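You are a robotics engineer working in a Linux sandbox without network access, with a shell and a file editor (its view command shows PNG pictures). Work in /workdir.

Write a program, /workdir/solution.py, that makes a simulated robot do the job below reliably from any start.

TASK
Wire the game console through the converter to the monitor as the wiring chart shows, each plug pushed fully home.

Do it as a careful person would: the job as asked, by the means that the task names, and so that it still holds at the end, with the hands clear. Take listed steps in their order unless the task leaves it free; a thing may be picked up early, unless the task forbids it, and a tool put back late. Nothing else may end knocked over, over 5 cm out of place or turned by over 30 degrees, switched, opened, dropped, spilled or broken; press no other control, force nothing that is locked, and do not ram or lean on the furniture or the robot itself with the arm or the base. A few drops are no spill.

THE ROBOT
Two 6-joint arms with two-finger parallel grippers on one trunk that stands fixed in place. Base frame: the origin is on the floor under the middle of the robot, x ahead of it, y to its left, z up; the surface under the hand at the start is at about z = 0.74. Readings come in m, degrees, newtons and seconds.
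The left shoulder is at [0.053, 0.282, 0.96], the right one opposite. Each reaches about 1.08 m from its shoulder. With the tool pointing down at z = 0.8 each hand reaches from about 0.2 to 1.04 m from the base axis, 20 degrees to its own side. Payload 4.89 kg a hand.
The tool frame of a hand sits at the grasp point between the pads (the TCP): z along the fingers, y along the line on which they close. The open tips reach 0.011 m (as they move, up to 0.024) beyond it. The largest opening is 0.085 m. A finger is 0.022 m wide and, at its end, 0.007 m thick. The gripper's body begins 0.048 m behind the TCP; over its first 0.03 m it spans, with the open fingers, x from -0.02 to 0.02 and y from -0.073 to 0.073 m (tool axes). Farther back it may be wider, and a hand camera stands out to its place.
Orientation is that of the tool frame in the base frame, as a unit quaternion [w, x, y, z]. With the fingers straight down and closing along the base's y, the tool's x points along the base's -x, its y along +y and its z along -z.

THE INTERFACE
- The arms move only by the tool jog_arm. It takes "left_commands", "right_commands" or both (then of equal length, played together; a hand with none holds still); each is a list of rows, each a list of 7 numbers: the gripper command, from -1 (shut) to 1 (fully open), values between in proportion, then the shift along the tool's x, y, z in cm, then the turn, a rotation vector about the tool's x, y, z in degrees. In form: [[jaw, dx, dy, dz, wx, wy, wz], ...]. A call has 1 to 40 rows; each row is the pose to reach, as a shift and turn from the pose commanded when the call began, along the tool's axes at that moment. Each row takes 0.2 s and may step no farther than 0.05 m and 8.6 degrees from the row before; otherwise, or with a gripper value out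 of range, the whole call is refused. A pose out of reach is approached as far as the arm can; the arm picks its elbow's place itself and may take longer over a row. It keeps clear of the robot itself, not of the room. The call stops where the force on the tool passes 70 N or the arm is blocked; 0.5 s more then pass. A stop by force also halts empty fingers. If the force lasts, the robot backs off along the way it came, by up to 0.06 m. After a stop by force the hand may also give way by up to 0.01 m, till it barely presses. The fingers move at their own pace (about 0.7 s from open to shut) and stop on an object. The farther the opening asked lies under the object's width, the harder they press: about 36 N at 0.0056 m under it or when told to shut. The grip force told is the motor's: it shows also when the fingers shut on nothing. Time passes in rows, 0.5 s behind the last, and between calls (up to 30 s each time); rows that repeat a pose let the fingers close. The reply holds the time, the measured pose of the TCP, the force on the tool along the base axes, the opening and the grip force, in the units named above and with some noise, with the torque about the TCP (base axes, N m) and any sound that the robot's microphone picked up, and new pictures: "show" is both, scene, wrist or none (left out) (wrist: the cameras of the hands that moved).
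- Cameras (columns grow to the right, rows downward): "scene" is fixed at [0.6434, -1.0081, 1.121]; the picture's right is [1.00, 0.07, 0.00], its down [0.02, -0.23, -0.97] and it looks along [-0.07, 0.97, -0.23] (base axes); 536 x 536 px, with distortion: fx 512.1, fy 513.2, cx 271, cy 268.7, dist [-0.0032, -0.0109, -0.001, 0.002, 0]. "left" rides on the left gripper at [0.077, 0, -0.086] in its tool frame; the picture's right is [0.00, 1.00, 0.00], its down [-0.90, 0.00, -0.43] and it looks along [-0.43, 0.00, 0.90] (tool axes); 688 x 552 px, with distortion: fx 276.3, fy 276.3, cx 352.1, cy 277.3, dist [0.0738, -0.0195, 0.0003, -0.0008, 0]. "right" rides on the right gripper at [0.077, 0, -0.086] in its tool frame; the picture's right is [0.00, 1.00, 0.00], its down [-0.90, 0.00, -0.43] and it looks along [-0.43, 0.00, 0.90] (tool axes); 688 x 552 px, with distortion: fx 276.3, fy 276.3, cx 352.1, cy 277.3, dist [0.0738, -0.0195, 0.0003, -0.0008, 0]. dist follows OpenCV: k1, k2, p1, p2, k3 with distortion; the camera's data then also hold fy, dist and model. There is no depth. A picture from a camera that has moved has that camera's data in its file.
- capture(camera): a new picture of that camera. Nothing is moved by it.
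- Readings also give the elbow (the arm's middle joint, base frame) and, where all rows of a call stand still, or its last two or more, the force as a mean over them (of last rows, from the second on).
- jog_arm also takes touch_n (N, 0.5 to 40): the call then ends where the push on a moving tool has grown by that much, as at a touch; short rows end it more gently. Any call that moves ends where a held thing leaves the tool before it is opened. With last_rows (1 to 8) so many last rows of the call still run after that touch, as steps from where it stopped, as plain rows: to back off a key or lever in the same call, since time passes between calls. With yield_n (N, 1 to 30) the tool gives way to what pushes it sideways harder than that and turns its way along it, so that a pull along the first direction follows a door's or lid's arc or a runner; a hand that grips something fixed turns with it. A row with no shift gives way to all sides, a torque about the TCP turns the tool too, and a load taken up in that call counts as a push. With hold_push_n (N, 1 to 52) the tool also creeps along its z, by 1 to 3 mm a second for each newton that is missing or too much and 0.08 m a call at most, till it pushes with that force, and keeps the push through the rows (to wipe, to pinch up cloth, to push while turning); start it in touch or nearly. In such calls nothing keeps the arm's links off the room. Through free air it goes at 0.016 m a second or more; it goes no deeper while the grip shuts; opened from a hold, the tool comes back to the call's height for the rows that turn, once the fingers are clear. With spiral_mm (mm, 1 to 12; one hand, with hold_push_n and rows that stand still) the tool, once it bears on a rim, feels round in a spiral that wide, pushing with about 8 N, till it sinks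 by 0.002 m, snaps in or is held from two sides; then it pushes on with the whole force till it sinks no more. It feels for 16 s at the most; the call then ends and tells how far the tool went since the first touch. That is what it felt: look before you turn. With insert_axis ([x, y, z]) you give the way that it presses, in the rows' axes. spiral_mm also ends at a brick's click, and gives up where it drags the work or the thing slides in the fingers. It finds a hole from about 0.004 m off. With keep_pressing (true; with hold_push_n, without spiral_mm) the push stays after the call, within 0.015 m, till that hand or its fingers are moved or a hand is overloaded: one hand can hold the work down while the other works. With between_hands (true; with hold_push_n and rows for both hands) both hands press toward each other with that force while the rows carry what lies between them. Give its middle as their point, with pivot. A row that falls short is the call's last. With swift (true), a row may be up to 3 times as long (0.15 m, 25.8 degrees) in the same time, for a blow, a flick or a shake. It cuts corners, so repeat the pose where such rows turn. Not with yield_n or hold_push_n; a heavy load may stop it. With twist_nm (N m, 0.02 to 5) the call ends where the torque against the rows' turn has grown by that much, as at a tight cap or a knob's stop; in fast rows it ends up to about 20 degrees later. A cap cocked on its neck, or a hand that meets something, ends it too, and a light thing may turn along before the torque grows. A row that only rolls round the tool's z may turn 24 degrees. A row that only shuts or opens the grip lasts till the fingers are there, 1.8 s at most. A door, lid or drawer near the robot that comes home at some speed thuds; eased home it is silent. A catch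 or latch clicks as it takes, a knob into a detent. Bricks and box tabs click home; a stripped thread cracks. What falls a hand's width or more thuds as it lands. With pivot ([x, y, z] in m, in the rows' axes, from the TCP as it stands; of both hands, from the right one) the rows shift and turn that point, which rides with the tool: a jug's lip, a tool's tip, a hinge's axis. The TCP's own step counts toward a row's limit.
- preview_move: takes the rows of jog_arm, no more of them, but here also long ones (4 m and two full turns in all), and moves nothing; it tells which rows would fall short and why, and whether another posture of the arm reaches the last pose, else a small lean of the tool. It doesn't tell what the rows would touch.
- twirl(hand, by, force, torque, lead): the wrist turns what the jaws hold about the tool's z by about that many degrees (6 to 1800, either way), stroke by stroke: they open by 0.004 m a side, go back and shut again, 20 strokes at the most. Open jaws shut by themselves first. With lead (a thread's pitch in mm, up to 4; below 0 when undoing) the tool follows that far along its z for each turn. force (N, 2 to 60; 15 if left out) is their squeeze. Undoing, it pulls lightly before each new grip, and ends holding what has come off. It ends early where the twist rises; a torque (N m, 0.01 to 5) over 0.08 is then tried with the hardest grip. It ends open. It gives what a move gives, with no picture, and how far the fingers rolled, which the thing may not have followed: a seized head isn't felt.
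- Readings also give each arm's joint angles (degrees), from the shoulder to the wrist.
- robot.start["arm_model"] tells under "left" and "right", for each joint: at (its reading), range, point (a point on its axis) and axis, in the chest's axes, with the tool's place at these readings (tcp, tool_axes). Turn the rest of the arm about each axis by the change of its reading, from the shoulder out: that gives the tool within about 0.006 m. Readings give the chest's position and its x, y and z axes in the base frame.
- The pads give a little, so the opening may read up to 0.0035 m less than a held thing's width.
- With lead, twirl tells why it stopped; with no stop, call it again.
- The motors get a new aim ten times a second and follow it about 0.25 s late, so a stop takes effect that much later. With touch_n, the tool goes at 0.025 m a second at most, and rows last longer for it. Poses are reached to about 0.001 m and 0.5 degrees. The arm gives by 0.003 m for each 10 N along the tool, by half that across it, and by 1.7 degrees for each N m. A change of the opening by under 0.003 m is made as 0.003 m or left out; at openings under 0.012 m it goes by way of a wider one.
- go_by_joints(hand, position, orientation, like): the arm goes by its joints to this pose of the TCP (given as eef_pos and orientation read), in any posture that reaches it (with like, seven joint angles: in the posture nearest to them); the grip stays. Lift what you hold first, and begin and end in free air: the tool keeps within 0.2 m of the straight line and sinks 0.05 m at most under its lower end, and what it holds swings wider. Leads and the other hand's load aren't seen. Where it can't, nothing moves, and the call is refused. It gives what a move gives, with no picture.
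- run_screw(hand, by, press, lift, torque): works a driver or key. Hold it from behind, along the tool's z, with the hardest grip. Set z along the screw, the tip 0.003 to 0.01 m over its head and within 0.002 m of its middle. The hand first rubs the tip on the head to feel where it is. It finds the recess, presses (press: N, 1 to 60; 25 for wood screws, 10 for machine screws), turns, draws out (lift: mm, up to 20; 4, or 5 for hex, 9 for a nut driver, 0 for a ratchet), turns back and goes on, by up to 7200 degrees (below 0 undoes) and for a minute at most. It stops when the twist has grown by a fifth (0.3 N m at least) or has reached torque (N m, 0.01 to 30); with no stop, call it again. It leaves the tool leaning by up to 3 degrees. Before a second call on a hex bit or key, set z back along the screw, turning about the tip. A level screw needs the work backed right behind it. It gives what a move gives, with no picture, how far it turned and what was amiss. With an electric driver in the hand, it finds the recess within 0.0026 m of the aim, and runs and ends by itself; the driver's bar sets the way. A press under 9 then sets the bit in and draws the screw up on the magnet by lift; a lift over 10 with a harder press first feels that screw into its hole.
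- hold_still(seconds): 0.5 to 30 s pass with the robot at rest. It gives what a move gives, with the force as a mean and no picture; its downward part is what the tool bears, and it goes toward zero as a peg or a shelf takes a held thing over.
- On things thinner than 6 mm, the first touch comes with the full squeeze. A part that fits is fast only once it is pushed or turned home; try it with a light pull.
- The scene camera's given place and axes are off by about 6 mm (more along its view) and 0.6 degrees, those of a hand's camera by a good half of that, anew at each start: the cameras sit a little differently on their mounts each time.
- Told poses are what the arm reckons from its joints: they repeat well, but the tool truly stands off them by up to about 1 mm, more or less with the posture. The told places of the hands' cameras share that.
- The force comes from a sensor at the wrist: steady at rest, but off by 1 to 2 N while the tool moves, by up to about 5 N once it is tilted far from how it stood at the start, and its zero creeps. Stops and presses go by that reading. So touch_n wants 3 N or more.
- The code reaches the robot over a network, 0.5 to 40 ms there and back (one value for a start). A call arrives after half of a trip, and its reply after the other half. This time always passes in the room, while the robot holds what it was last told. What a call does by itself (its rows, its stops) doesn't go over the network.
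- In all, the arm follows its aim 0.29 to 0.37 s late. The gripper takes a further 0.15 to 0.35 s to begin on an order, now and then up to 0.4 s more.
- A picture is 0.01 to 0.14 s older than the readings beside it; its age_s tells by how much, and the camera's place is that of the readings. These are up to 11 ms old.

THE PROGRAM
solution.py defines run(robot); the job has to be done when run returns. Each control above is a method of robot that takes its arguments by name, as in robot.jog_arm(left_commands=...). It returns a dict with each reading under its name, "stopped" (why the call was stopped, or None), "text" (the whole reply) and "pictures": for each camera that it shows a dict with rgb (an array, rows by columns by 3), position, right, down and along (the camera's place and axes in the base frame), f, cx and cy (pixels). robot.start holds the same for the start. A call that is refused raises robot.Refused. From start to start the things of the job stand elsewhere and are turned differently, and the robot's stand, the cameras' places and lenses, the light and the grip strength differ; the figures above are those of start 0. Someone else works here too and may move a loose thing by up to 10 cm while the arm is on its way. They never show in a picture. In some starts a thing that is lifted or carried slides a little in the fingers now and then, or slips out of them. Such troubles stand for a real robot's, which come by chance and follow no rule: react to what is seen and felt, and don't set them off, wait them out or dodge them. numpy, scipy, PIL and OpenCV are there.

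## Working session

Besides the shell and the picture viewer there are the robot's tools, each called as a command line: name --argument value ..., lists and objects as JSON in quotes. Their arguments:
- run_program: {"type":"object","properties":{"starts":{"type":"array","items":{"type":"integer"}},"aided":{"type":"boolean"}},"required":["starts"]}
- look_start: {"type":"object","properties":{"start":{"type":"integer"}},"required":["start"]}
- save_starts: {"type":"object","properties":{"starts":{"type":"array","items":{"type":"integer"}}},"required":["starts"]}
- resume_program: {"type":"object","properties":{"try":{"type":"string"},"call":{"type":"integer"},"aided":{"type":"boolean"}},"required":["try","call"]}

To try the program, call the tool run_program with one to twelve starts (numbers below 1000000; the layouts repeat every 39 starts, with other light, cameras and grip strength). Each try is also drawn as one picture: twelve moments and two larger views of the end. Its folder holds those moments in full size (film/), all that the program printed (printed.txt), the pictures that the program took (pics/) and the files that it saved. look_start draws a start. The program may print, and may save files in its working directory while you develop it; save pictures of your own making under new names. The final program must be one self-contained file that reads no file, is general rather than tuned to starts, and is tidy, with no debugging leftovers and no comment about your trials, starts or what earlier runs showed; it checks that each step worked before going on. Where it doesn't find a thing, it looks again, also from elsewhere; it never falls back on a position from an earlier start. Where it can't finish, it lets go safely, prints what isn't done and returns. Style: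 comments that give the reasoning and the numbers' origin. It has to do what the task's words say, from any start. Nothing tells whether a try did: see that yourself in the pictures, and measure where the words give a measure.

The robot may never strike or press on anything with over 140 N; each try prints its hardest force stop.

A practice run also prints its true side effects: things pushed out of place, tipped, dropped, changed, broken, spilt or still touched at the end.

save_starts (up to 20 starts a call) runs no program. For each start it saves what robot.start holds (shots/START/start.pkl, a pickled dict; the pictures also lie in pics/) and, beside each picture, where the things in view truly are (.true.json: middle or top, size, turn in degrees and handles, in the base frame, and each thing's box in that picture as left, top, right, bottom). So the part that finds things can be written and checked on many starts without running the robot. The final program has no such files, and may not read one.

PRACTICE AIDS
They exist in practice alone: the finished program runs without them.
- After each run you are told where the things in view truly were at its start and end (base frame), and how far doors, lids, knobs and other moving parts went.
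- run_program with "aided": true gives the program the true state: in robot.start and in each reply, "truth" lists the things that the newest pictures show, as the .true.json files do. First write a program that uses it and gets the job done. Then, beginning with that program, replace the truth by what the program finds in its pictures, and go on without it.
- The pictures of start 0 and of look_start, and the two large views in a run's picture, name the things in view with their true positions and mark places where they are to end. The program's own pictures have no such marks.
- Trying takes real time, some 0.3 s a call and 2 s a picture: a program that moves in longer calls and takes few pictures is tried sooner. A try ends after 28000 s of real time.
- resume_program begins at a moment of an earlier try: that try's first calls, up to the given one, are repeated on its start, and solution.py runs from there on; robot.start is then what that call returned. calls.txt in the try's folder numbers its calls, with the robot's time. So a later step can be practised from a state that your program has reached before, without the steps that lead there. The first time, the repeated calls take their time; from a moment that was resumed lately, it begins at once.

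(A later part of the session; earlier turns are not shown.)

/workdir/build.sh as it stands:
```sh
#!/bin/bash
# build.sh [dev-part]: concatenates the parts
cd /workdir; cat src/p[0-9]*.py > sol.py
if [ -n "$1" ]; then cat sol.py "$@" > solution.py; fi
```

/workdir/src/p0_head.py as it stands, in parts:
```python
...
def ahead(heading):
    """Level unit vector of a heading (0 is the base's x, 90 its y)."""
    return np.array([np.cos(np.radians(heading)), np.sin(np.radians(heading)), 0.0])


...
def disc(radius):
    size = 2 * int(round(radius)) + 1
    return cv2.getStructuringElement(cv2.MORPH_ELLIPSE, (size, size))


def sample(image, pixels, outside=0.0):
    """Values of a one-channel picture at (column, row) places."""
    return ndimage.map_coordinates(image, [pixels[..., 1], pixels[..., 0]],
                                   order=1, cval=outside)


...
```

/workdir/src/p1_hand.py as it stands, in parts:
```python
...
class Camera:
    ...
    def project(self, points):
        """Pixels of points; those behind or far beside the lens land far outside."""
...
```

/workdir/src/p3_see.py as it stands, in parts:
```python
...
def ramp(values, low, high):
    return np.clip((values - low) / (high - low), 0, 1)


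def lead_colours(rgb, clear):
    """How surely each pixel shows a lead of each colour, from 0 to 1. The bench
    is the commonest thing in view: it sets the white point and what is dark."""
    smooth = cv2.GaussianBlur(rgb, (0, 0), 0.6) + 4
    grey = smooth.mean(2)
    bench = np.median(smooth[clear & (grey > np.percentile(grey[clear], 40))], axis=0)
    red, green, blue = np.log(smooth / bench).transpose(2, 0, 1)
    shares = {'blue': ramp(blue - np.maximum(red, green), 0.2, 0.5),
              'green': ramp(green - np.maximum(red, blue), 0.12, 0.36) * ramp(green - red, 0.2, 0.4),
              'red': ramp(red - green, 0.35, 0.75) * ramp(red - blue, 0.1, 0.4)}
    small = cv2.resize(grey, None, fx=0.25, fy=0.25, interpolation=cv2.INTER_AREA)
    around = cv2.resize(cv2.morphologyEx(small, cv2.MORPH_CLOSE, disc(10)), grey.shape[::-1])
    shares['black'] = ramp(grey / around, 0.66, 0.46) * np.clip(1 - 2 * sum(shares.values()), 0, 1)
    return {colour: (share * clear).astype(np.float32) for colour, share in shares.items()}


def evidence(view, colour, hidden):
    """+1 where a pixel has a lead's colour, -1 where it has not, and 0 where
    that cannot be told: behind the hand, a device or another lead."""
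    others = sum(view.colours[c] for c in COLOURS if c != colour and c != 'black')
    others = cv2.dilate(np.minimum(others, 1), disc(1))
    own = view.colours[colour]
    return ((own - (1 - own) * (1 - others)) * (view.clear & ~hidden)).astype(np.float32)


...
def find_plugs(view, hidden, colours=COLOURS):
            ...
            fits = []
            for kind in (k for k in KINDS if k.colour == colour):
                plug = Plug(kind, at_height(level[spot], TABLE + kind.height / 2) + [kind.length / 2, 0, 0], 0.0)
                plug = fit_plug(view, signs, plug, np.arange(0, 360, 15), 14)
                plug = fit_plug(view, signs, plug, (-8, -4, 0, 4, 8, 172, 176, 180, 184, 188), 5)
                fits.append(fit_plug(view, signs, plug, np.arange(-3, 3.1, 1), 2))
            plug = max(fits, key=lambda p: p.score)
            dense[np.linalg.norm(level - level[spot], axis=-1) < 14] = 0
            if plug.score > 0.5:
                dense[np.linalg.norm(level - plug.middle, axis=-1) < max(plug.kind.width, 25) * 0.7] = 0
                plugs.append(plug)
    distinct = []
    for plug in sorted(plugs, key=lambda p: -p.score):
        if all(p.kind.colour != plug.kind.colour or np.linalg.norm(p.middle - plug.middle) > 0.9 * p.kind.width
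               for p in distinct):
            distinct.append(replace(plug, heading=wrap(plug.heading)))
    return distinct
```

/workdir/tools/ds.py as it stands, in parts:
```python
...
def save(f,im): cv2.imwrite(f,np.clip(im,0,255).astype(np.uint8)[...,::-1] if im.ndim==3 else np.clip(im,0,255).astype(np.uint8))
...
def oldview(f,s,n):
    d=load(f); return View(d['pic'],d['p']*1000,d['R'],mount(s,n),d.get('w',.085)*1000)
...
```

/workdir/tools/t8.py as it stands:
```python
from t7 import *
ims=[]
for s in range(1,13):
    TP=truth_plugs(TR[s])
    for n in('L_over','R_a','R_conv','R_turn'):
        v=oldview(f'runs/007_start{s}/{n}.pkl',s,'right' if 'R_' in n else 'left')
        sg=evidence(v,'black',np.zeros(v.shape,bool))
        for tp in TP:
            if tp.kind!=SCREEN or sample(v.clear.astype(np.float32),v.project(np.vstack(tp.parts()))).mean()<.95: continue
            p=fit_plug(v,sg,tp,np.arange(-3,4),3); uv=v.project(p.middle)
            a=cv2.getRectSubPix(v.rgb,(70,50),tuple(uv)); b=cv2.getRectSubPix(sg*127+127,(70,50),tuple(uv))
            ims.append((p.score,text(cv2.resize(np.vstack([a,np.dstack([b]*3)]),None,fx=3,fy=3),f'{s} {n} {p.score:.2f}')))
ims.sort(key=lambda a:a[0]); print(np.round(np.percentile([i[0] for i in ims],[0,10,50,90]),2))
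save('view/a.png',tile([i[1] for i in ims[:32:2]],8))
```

View /workdir/view/a.png

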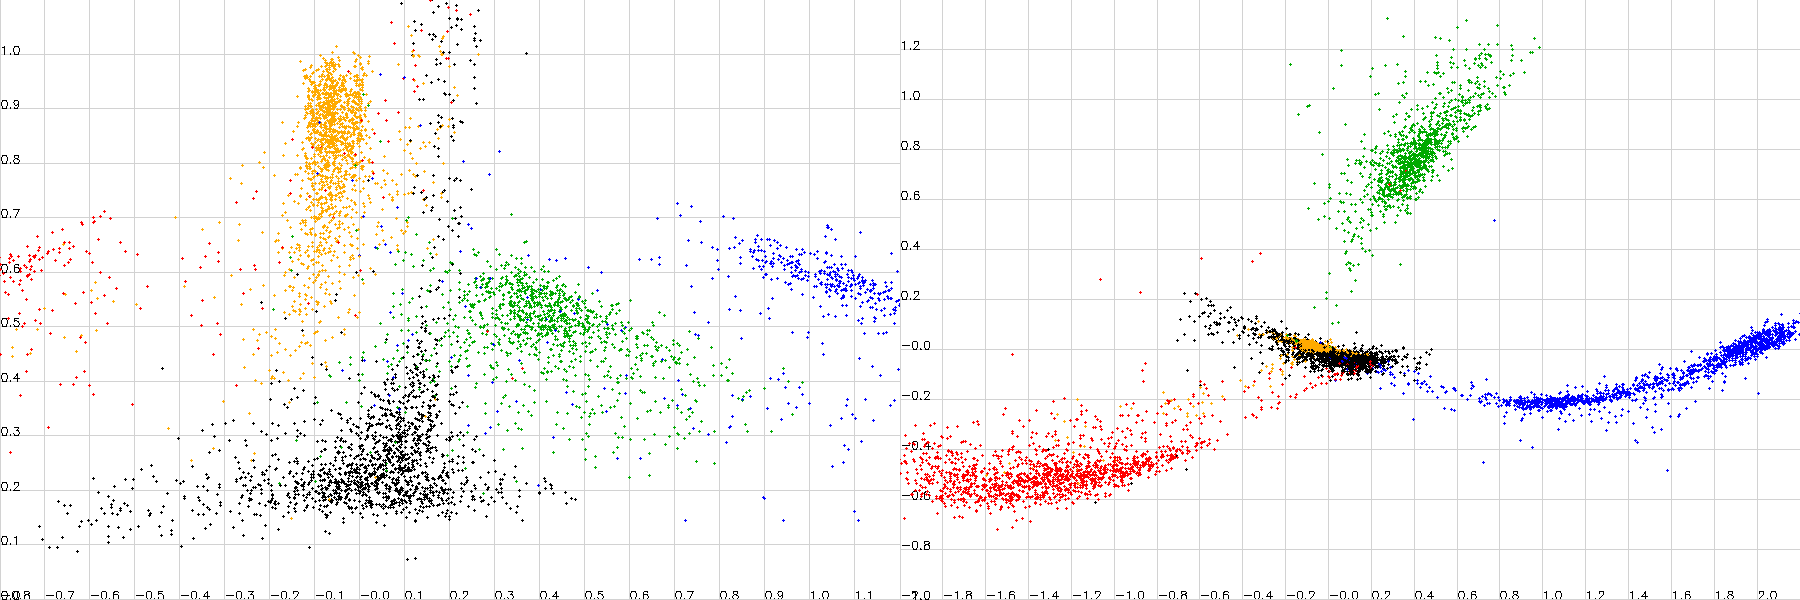

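```bash
cd /workdir; python - <<'E'
s=open('src/p3_see.py').read()
a=s.index('def lead_colours'); b=s.index('def evidence')
s=s[:a]+'''def lead_colours(rgb, clear):
    """How surely each pixel shows a lead of each colour, or the bare bench, from
    0 to 1. Tints are log ratios to the bench, the commonest thing in view, which
    takes out the camera's colour cast; each ramp lies midway between two classes."""
    smooth = cv2.GaussianBlur(rgb, (0, 0), 0.6) + 12   # keeps grain in the dark from reading as tint
    grey = smooth.mean(2)
    bench = np.median(smooth[clear & (grey > np.percentile(grey[clear], 40))], axis=0)
    red, green, blue = np.log(smooth / bench).transpose(2, 0, 1)
    cool, leafy = blue - red, green - (red + blue) / 2
    shares = {'blue': ramp(cool, 0.45, 0.75) * ramp(leafy, 0.35, 0.2),
              'green': ramp(leafy, 0.15, 0.4) * ramp(green - red, 0.1, 0.3),
              'red': ramp(red - green, 0.35, 0.7)}
    # Shadows on the bench get as dark as the sheen on a black plug, but are warmer.
    small = cv2.resize(grey, None, fx=0.25, fy=0.25, interpolation=cv2.INTER_AREA)
    around = cv2.resize(cv2.morphologyEx(small, cv2.MORPH_CLOSE, disc(10)), grey.shape[::-1])
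    limit = 0.36 + 0.24 * ramp(cool, -0.15, 0.12)
    shares['black'] = ramp(grey / around - limit, 0.06, -0.06) * np.clip(1 - 2 * sum(shares.values()), 0, 1)
    shares['bench'] = ramp(cool, 0.11, 0.06) * ramp(green, -1.0, -0.8) * np.clip(1 - sum(shares.values()), 0, 1)
    return {colour: (share * clear).astype(np.float32) for colour, share in shares.items()}


'''+s[b:]
s=s.replace("""            if plug.score > 0.5:
""","""            ring = view.project(plug.middle + 35 * np.array([ahead(a) for a in range(0, 360, 15)]))
            if plug.score > 0.55 and sample(view.colours['bench'], ring).mean() > 0.3:
""")
open('src/p3_see.py','w').write(s)
E
./build.sh; python tools/t8.py; python tools/t7.py; cat > tools/t10.py <<'E'
from ds import *
def paint(v):
    return sum(v.colours[c][...,None]*np.array(k) for c,k in dict(blue=(0,0,255),green=(0,255,0),red=(255,0,0),black=(255,255,255),bench=(110,90,50)).items())
if __name__=='__main__':
    ims=[]
    for f,s,n in [('007_start5/L_over',5,'left'),('007_start10/R_turn',10,'right'),('007_start11/R_a',11,'right'),('006_start0/video1_pre',0,'right')]:
        v=oldview(f'runs/{f}.pkl',s,n); ims.append(np.vstack([v.rgb,paint(v)]))
    save('view/a.png',cv2.resize(np.hstack(ims).astype(np.float32),None,fx=.65,fy=.65,interpolation=cv2.INTER_AREA))
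E
python tools/t10.py
```

```text
[0.64 0.78 0.89 0.92]
1 R_turn false screen 0.6 [ 34. 170.]
3 L_over false screen 0.58 [150. 170.]
3 L_over false screen 0.56 [ 43. 181.]
5 L_over false sound 0.59 [169. 295.]
5 L_over false screen 0.58 [165. 227.]
5 L_a false sound 0.56 [125.  16.]
7 L_over false screen 0.56 [ 31. 173.]
7 L_over false screen 0.56 [ 63. 170.]
9 L_over false screen 0.56 [ 22. 281.]
9 R_turn false screen 0.61 [ 22. 150.]
10 L_over false screen 0.56 [ 40. 189.]
10 L_over false screen 0.56 [ 21. 191.]
10 L_over false screen 0.55 [ 59. 186.]
10 R_turn false screen 0.62 [ 24. 147.]
11 R_a false screen 0.57 [73. 54.]
11 R_turn missed screen
12 L_over false sound 0.62 [389.  22.]
0.9079189300537109
('flat power', False) 36 [-0.3  -0.14 -0.08  0.88] [1.01 0.36 0.64 0.06] 0.69
('flat power', True) 11 [-2.09 -0.33 -0.09  0.79] [1.07 0.74 0.79 0.06] 0.67
('round power', False) 33 [-0.47 -0.08  0.18  0.87] [0.91 0.47 0.52 0.06] 0.74
('round power', True) 11 [-1.93 -0.3   0.09  0.82] [1.04 0.79 0.67 0.07] 0.69
('screen', False) 86 [-0.38 -0.25 -0.55  0.86] [0.81 0.5  0.94 0.07] 0.63
('screen', True) 11 [-0.47 -0.56 -0.73  0.8 ] [0.63 0.85 1.29 0.07] 0.65
('sound', False) 47 [-0.21 -0.11 -0.83  0.85] [0.76 0.44 2.48 0.04] 0.77
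('sound', True) 24 [ 0.18  0.26 -0.96  0.84] [0.94 0.97 2.68 0.02] 0.78
('video', False) 54 [-1.26  0.12  0.5   0.89] [0.8  0.54 0.79 0.04] 0.79
('video', True) 24 [-0.53  0.24  0.92  0.89] [0.7  0.62 1.04 0.03] 0.78
```

View /workdir/view/a.png

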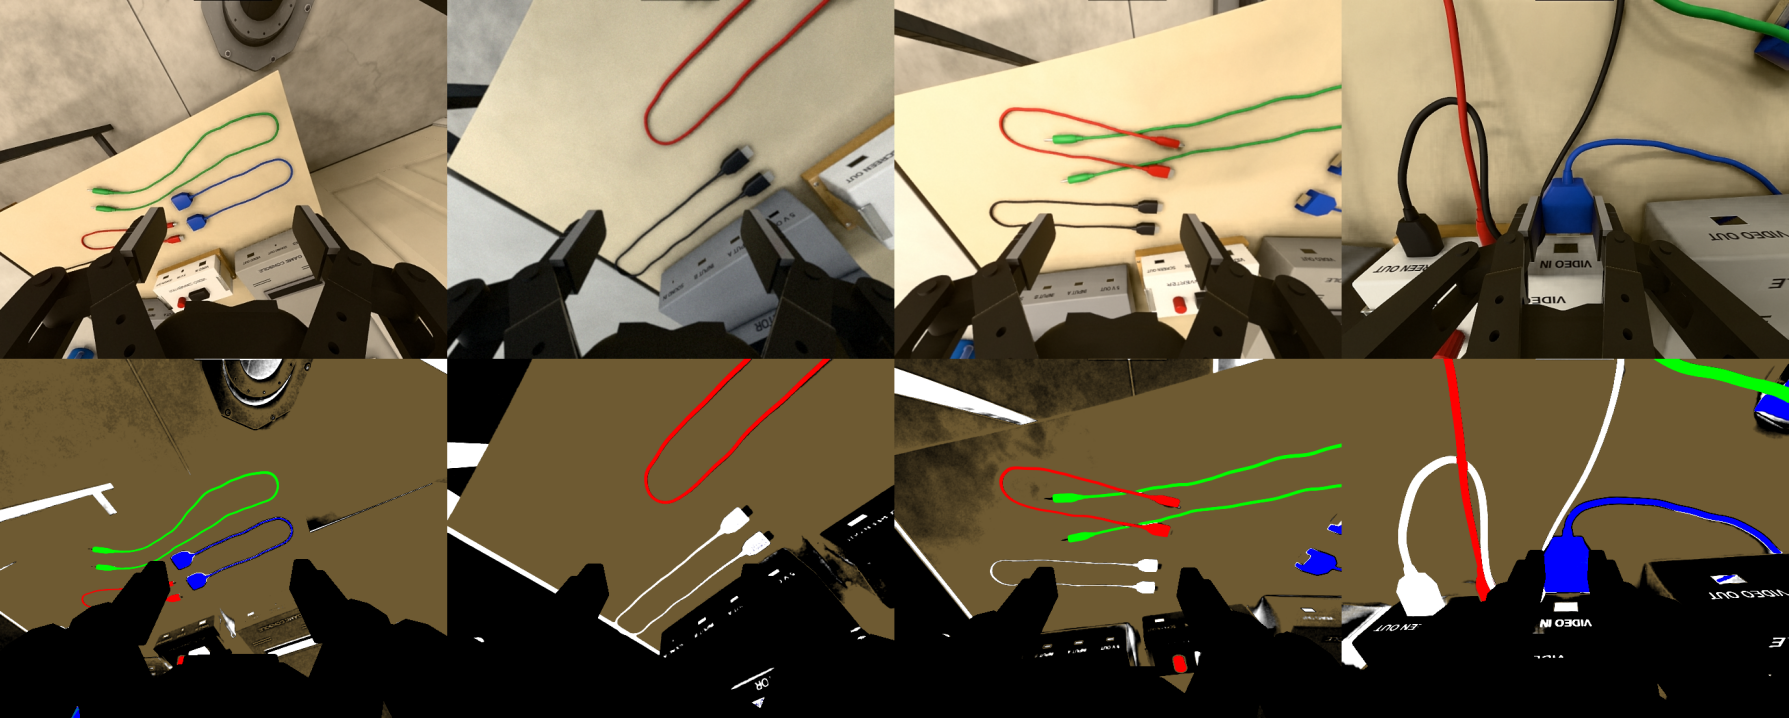

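```bash
cd /workdir; sed -n '/^def run/,$p' runs/005_start0/solution.py | head -60; grep -v "^    \| go " runs/005_start0/printed.txt | cut -c1-170 | head -40; echo; grep -v "^    \| go " runs/006_start0/printed.txt | cut -c1-150 | sed -n 1,48p
```

```text
def run(robot):
    L=Arm(robot,'left'); Rr=Arm(robot,'right')
    Rr.go(Rr.p+np.array([-0.1,-0.25,0]))
    c=np.array([0.542,0.05,0]); h=-81
    g=c+hv(h)*0.003
    L.go(g+Z*0.9,toolR(h),jaw=jawof(0.05))
    L.go(g+Z*0.775,toolR(h))
    L.jog(L.rows(g+Z*0.75,toolR(h),step=0.002),touch_n=4); rep(L,'touch'); print(L.o['text'])
    L.go(L.p+Z*0.004,toolR(h))
    L.jog([[-1,0,0,0,0,0,0]]); L.jaw=-1; rep(L,'shut'); L.snap('held')
    z0=L.p[2]
    L.go(L.p+Z*0.04); rep(L,'lift'); plugs(robot,'video')
    u=hv(49); r=hv(49-90)
    s=np.array([0.602,0.251,0])-u*0.125+r*0.057
    zz=z0+0.034-0.0075
    L.go(s-u*0.06+Z*(zz+0.01),toolR(49)); rep(L,'front'); plugs(robot,'video')
    L.go(s-u*0.028+Z*zz,toolR(49)); rep(L,'pre'); L.snap('pre')
    for i in range(14):
        L.jog([[-1,-0.15,0,0,0,0,0]]*3); rep(L,'step %.1f'%((L.p-s)@u*1000))
        if abs((L.R.T@np.array(L.o['left_force']))[0])>30: break
    L.snap('in'); plugs(robot,'video')
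    L.jog([[jawof(0.05),0,0,0,0,0,0]]); L.jaw=jawof(0.05); rep(L,'open')
    L.go(L.p+Z*0.05-u*0.02); L.snap('after'); plugs(robot,'video')
touch t 9.6 p [0.5425 0.0467 0.7612] F(tool) [-0.1 -0.6 -0.7] w 0.0504 0.0 stopped in row 10 (left hand): the force on the tool changed by as much as was asked; the comma
t: 9.6
left_eef_pos: [0.5425, 0.0467, 0.7612]
left_orientation: [0.001, 0.65, 0.76, -0.001]
left_force: [-0.6, -0.2, 0.7]
left_wrist_torque: [0.02, -0.07, 0.01]
left_grip_width: 0.0504
left_grasp_force: 0.0
left_joint angles: [25.0, 35.4, 0.0, 105.2, 140.7, 89.9, -56.1]
left_elbow: [0.2799, 0.3091, 1.3062]
right_eef_pos: [0.5025, -0.4553, 1.1065]
right_orientation: [0.0, 0.0, 1.0, 0.0]
right_force: [0.3, 0.1, 0.2]
right_wrist_torque: [-0.01, 0.05, 0.0]
right_grip_width: 0.0852
right_grasp_force: 0.1
right_joint angles: [-22.1, -9.1, 0.0, 103.7, 94.5, 90.0, -22.1]
right_elbow: [0.0, -0.3881, 1.3801]
left joints allow a turn about the tool's z of: [120.0, -230.0]
chest position: [0.0, 0.0001, 0.9599]
chest axes: [[1.0, 0.0, 0.0], [0.0, 1.0, 0.0], [0.0, 0.0, 1.0]]
stopped in row 10 (left hand): the force on the tool changed by as much as was asked; the commanded pose now lies on the row's line, as far along as the tool got
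shut t 12.1 p [0.5425 0.0465 0.7651] F(tool) [-0.1 -0.3  0.4] w 0.0339 35.9 None [('chest position', [0.0, 0.0001, 0.9599]), ('chest axes', [[1.0, 0.0, 0.0], [0.0, 1.0, 0
lift t 13.4 p [0.5423 0.0471 0.8046] F(tool) [ 0.8 -0.3  1.8] w 0.0339 36.2 None [('chest position', [0.0, 0.0001, 0.9599]), ('chest axes', [[1.0, 0.0, -0.0001], [0.0, 1.
front t 17.7 p [0.524  0.0742 0.8019] F(tool) [-0.3 -0.2  0.5] w 0.0345 35.6 None [('chest position', [0.0, 0.0001, 0.9599]), ('chest axes', [[1.0, 0.0, 0.0], [0.0, 1.0, 
pre t 18.8 p [0.5437 0.098  0.7913] F(tool) [ 0.4 -0.1  0.6] w 0.0345 35.8 None [('chest position', [0.0, -0.0, 0.9599]), ('chest axes', [[1.0, 0.0, 0.0001], [0.0, 1.0, 0
step -27.1 t 20.2 p [0.5453 0.0988 0.7909] F(tool) [ 0.7 -0.4  0.4] w 0.0345 35.8 None [('chest position', [0.0, 0.0001, 0.9599]), ('chest axes', [[1.0, 0.0, 0.0], [0.0, 
step -25.7 t 21.4 p [0.5462 0.0998 0.7911] F(tool) [-0.  -0.5  0.8] w 0.0345 35.1 None [('chest position', [0.0, 0.0001, 0.9599]), ('chest axes', [[1.0, 0.0, 0.0], [0.0, 
step -23.7 t 22.7 p [0.5472 0.1016 0.7916] F(tool) [ 0.3 -0.1  1. ] w 0.0345 35.9 None [('chest position', [0.0, 0.0001, 0.9599]), ('chest axes', [[1.0, 0.0, 0.0], [0.0, 
step -22.3 t 24.0 p [0.5482 0.1026 0.7916] F(tool) [ 0.4 -0.   0.5] w 0.0345 35.6 None [('chest position', [0.0, 0.0001, 0.9599]), ('chest axes', [[1.0, 0.0, 0.0], [0.0, 
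step -21.2 t 25.3 p [0.5489 0.1034 0.7916] F(tool) [ 1.7 -0.4  0. ] w 0.0345 35.9 None [('chest position', [0.0, 0.0001, 0.9599]), ('chest axes', [[1.0, 0.0, 0.0], [0.0, 
step -20.4 t 26.6 p [0.5494 0.1041 0.7916] F(tool) [ 3.3 -0.1 -0.2] w 0.0345 35.7 None [('chest position', [0.0, 0.0001, 0.9599]), ('chest axes', [[1.0, 0.0, 0.0], [0.0, 
step -19.4 t 27.9 p [0.5501 0.1048 0.7917] F(tool) [ 5.1 -0.6 -0.1] w 0.0339 36.1 None [('chest position', [-0.0001, -0.0, 0.9599]), ('chest axes', [[1.0, 0.0, 0.0001], [
step -19.0 t 29.1 p [0.5503 0.1051 0.7917] F(tool) [ 8.4 -0.6 -0.4] w 0.0339 36.3 None [('chest position', [-0.0001, -0.0, 0.9599]), ('chest axes', [[1.0, 0.0, 0.0001], [
step -17.8 t 30.4 p [0.551  0.1061 0.7918] F(tool) [10.3 -0.9 -0.6] w 0.0339 36.0 None [('chest position', [-0.0001, -0.0, 0.9599]), ('chest axes', [[1.0, 0.0, 0.0001], [
step -17.3 t 31.7 p [0.5513 0.1065 0.7918] F(tool) [12.  -0.7 -0.4] w 0.0339 36.0 None [('chest position', [-0.0002, -0.0001, 0.9599]), ('chest axes', [[1.0, 0.0, 0.0002]
step -16.7 t 33.0 p [0.5518 0.1069 0.7918] F(tool) [15.  -0.8 -0.3] w 0.0339 35.7 None [('chest position', [-0.0002, -0.0001, 0.9599]), ('chest axes', [[1.0, 0.0, 0.0002]
step -13.9 t 34.2 p [0.5536 0.109  0.7917] F(tool) [ 8.2 -0.6  0.8] w 0.0339 35.7 None [('chest position', [-0.0001, -0.0, 0.9599]), ('chest axes', [[1.0, 0.0, 0.0001], [
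step -13.6 t 35.5 p [0.5538 0.1092 0.7918] F(tool) [12.3 -0.3  0. ] w 0.0339 35.9 None [('chest position', [-0.0002, -0.0001, 0.9599]), ('chest axes', [[1.0, 0.0, 0.0002]
step -13.5 t 36.8 p [0.5539 0.1093 0.7918] F(tool) [16.  -0.6 -0.2] w 0.0339 36.2 None [('chest position', [-0.0002, -0.0001, 0.9599]), ('chest axes', [[1.0, 0.0, 0.0002]

[ 0.e+00 -8.e-04 -1.e-04]
[ 0.e+00 -8.e-04 -1.e-04]
[ 0.e+00 -8.e-04 -1.e-04]
[ 0.e+00 -8.e-04 -1.e-04]
===== screen1
shut t 15.3 p [ 0.7634 -0.1146  0.7654] F(tool) [ 0.5 -0.3 -0.4] w 0.0207 35.4 None []
y -4:-26.8(-3.8,0.6) -3:-26.6(-2.6,0.5) -2:-26.5(-2.0,0.4) -1:-26.5(-0.4,1.9) 0:-25.1(0.2,1.1) 1:-25.3(1.1,0.7) 2:-25.8(1.6,0.7) 3:-26.5(3.3,0.9) 4:-2
z -4:-26.8(-4.4,0.9) -3:-26.4(-3.5,1.2) -2:-26.2(-1.8,-0.2) -1:-26.4(-0.4,0.4) 0:-24.7(-0.3,1.6) 1:-25.9(0.1,0.1) 2:-25.8(0.9,0.3) 3:-25.8(1.7,0.6) 4:
-28.8:-0 -26.9:1 -26.0:4 -24.7:5 -24.2:7 -23.7:9 -22.5:9 -21.7:13 -18.9:8 -17.7:11snap -17.6:15 -17.4:19
===== screen2
shut t 115.4 p [ 0.7485 -0.1649  0.7676] F(tool) [-0.2  2.  -4.9] w 0.0213 36.1 None []
-28.7:0 -27.3:-0 -25.6:1 -25.3:4 -24.1:6 -23.6:9 -22.2:11 -21.6:13 -20.9:17 -17.4:9snap -17.1:13 -16.9:17
===== power1
shut t 143.9 p [ 0.6099 -0.0587  0.7651] F(tool) [ 0.6  0.5 -0.5] w 0.0168 35.7 None []
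y -4:-26.6(-4.3,0.3) -3:-26.8(-3.1,0.6) -2:-26.9(-2.3,0.3) -1:-26.8(-1.2,0.7) 0:-25.5(0.3,1.0) 1:-25.4(1.0,0.9) 2:-25.9(1.8,0.4) 3:-26.6(3.0,0.3) 4:-2
z -4:-26.7(-4.3,-0.2) -3:-26.7(-3.2,0.5) -2:-25.8(-1.5,0.4) -1:-25.0(-1.1,0.6) 0:-25.2(-0.8,0.7) 1:-25.8(-0.2,-0.3) 2:-25.8(0.8,0.2) 3:-25.5(1.6,-0.1)
-28.0:-1 -26.8:0 -25.9:0 -25.0:5 -24.8:9 -24.7:11 -24.5:19 -20.6:12 -20.3:15 -19.7:17 -19.4:20 -15.4:12snap -15.2:17 -15.1:20
===== power2
shut t 247.8 p [ 0.5895 -0.1002  0.7652] F(tool) [ 0.5 -0.8 -1. ] w 0.0117 35.6 None []
y -4:-26.4(-3.5,0.4) -3:-26.5(-2.1,0.7) -2:-25.9(0.4,0.8) -1:-26.6(0.5,-0.0) 0:-26.2(0.6,-0.8) 1:-26.3(0.6,0.6) 2:-25.9(0.8,0.1) 3:-26.4(3.2,0.3) 4:-2
z -4:-26.5(-3.3,0.4) -3:-25.7(-2.1,0.1) -2:-26.3(-0.9,0.4) -1:-24.7(-0.9,0.6) 0:-25.4(-1.0,0.6) 1:-25.8(-0.3,0.0) 2:-25.8(0.4,-0.1) 3:-25.6(0.9,1.0) 4
-28.4:-0 -26.9:-0 -25.9:2 -24.7:3 -24.1:4 -23.5:8 -22.1:10 -21.2:12 -20.6:14 -17.1:8snap -16.8:10 -16.7:13
===== sound1
shut t 349.1 p [ 0.6533 -0.2438  0.7674] F(tool) [-0.2 -1.1 -5.2] w 0.012 35.5 None []
y -4:-26.8(-4.1,0.6) -3:-26.8(-3.2,0.9) -2:-26.5(-1.6,0.2) -1:-25.2(-0.3,-0.2) 0:-24.7(0.3,-0.7) 1:-25.4(0.9,-0.5) 2:-26.0(1.7,0.0) 3:-26.6(2.8,-0.0) 
z -4:-26.9(-4.6,1.0) -3:-26.8(-3.1,0.4) -2:-26.8(-2.4,0.6) -1:-26.3(-0.6,-0.1) 0:-25.2(0.0,-0.3) 1:-23.3(0.3,0.9) 2:-26.2(2.2,0.3) 3:-26.9(3.2,0.5) 4:
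-28.2:0 -26.9:0 -25.6:0 -24.5:2 -23.5:4 -22.6:5 -21.9:7 -19.4:6 -18.8:8 -18.4:11 -17.7:13 -16.7:18 -16.2:21 -14.3:17 -12.4:16snap -12.3:20 -12.1:28
===== sound2
shut t 456.1 p [ 0.5946 -0.2724  0.766 ] F(tool) [-0.9  0.2 -0.6] w 0.0117 35.8 None []
-28.2:-0 -26.7:1 -26.3:2 -24.7:4 -23.9:4 -22.0:3 -21.2:5 -20.5:8 -19.7:11 -18.8:15 -18.3:16 -14.7:9snap -14.2:12 -14.1:16
===== video1
shut t 487.8 p [0.5421 0.0472 0.7673] F(tool) [-0.9 -0.8 -5.9] w 0.0348 35.2 None []
y -4:-20.5(-4.2,0.4) -3:-20.5(-3.2,0.8) -2:-20.8(-2.0,1.1) -1:-20.4(-0.7,1.1) 0:-21.3(2.0,3.7) 1:-20.3(1.4,0.6) 2:-20.3(2.4,0.3) 3:-21.3(3.4,4.2) 4:-2
z -4:-33.5(-3.9,-1.0) -3:-20.6(-3.0,0.4) -2:-20.6(-2.3,0.6) -1:-21.3(-0.8,-0.1) 0:-21.3(-0.5,2.8) 1:-21.5(1.0,1.6) 2:-20.8(2.2,0.3) 3:-20.8(2.8,0.6) 4
-28.3:-0 -26.9:0 -25.4:0 -23.4:1 -22.4:-0 -21.1:-0 -20.8:4 -20.6:9 -20.6:11 -20.5:16 -19.1:20 -19.4:25 -19.4:31
```

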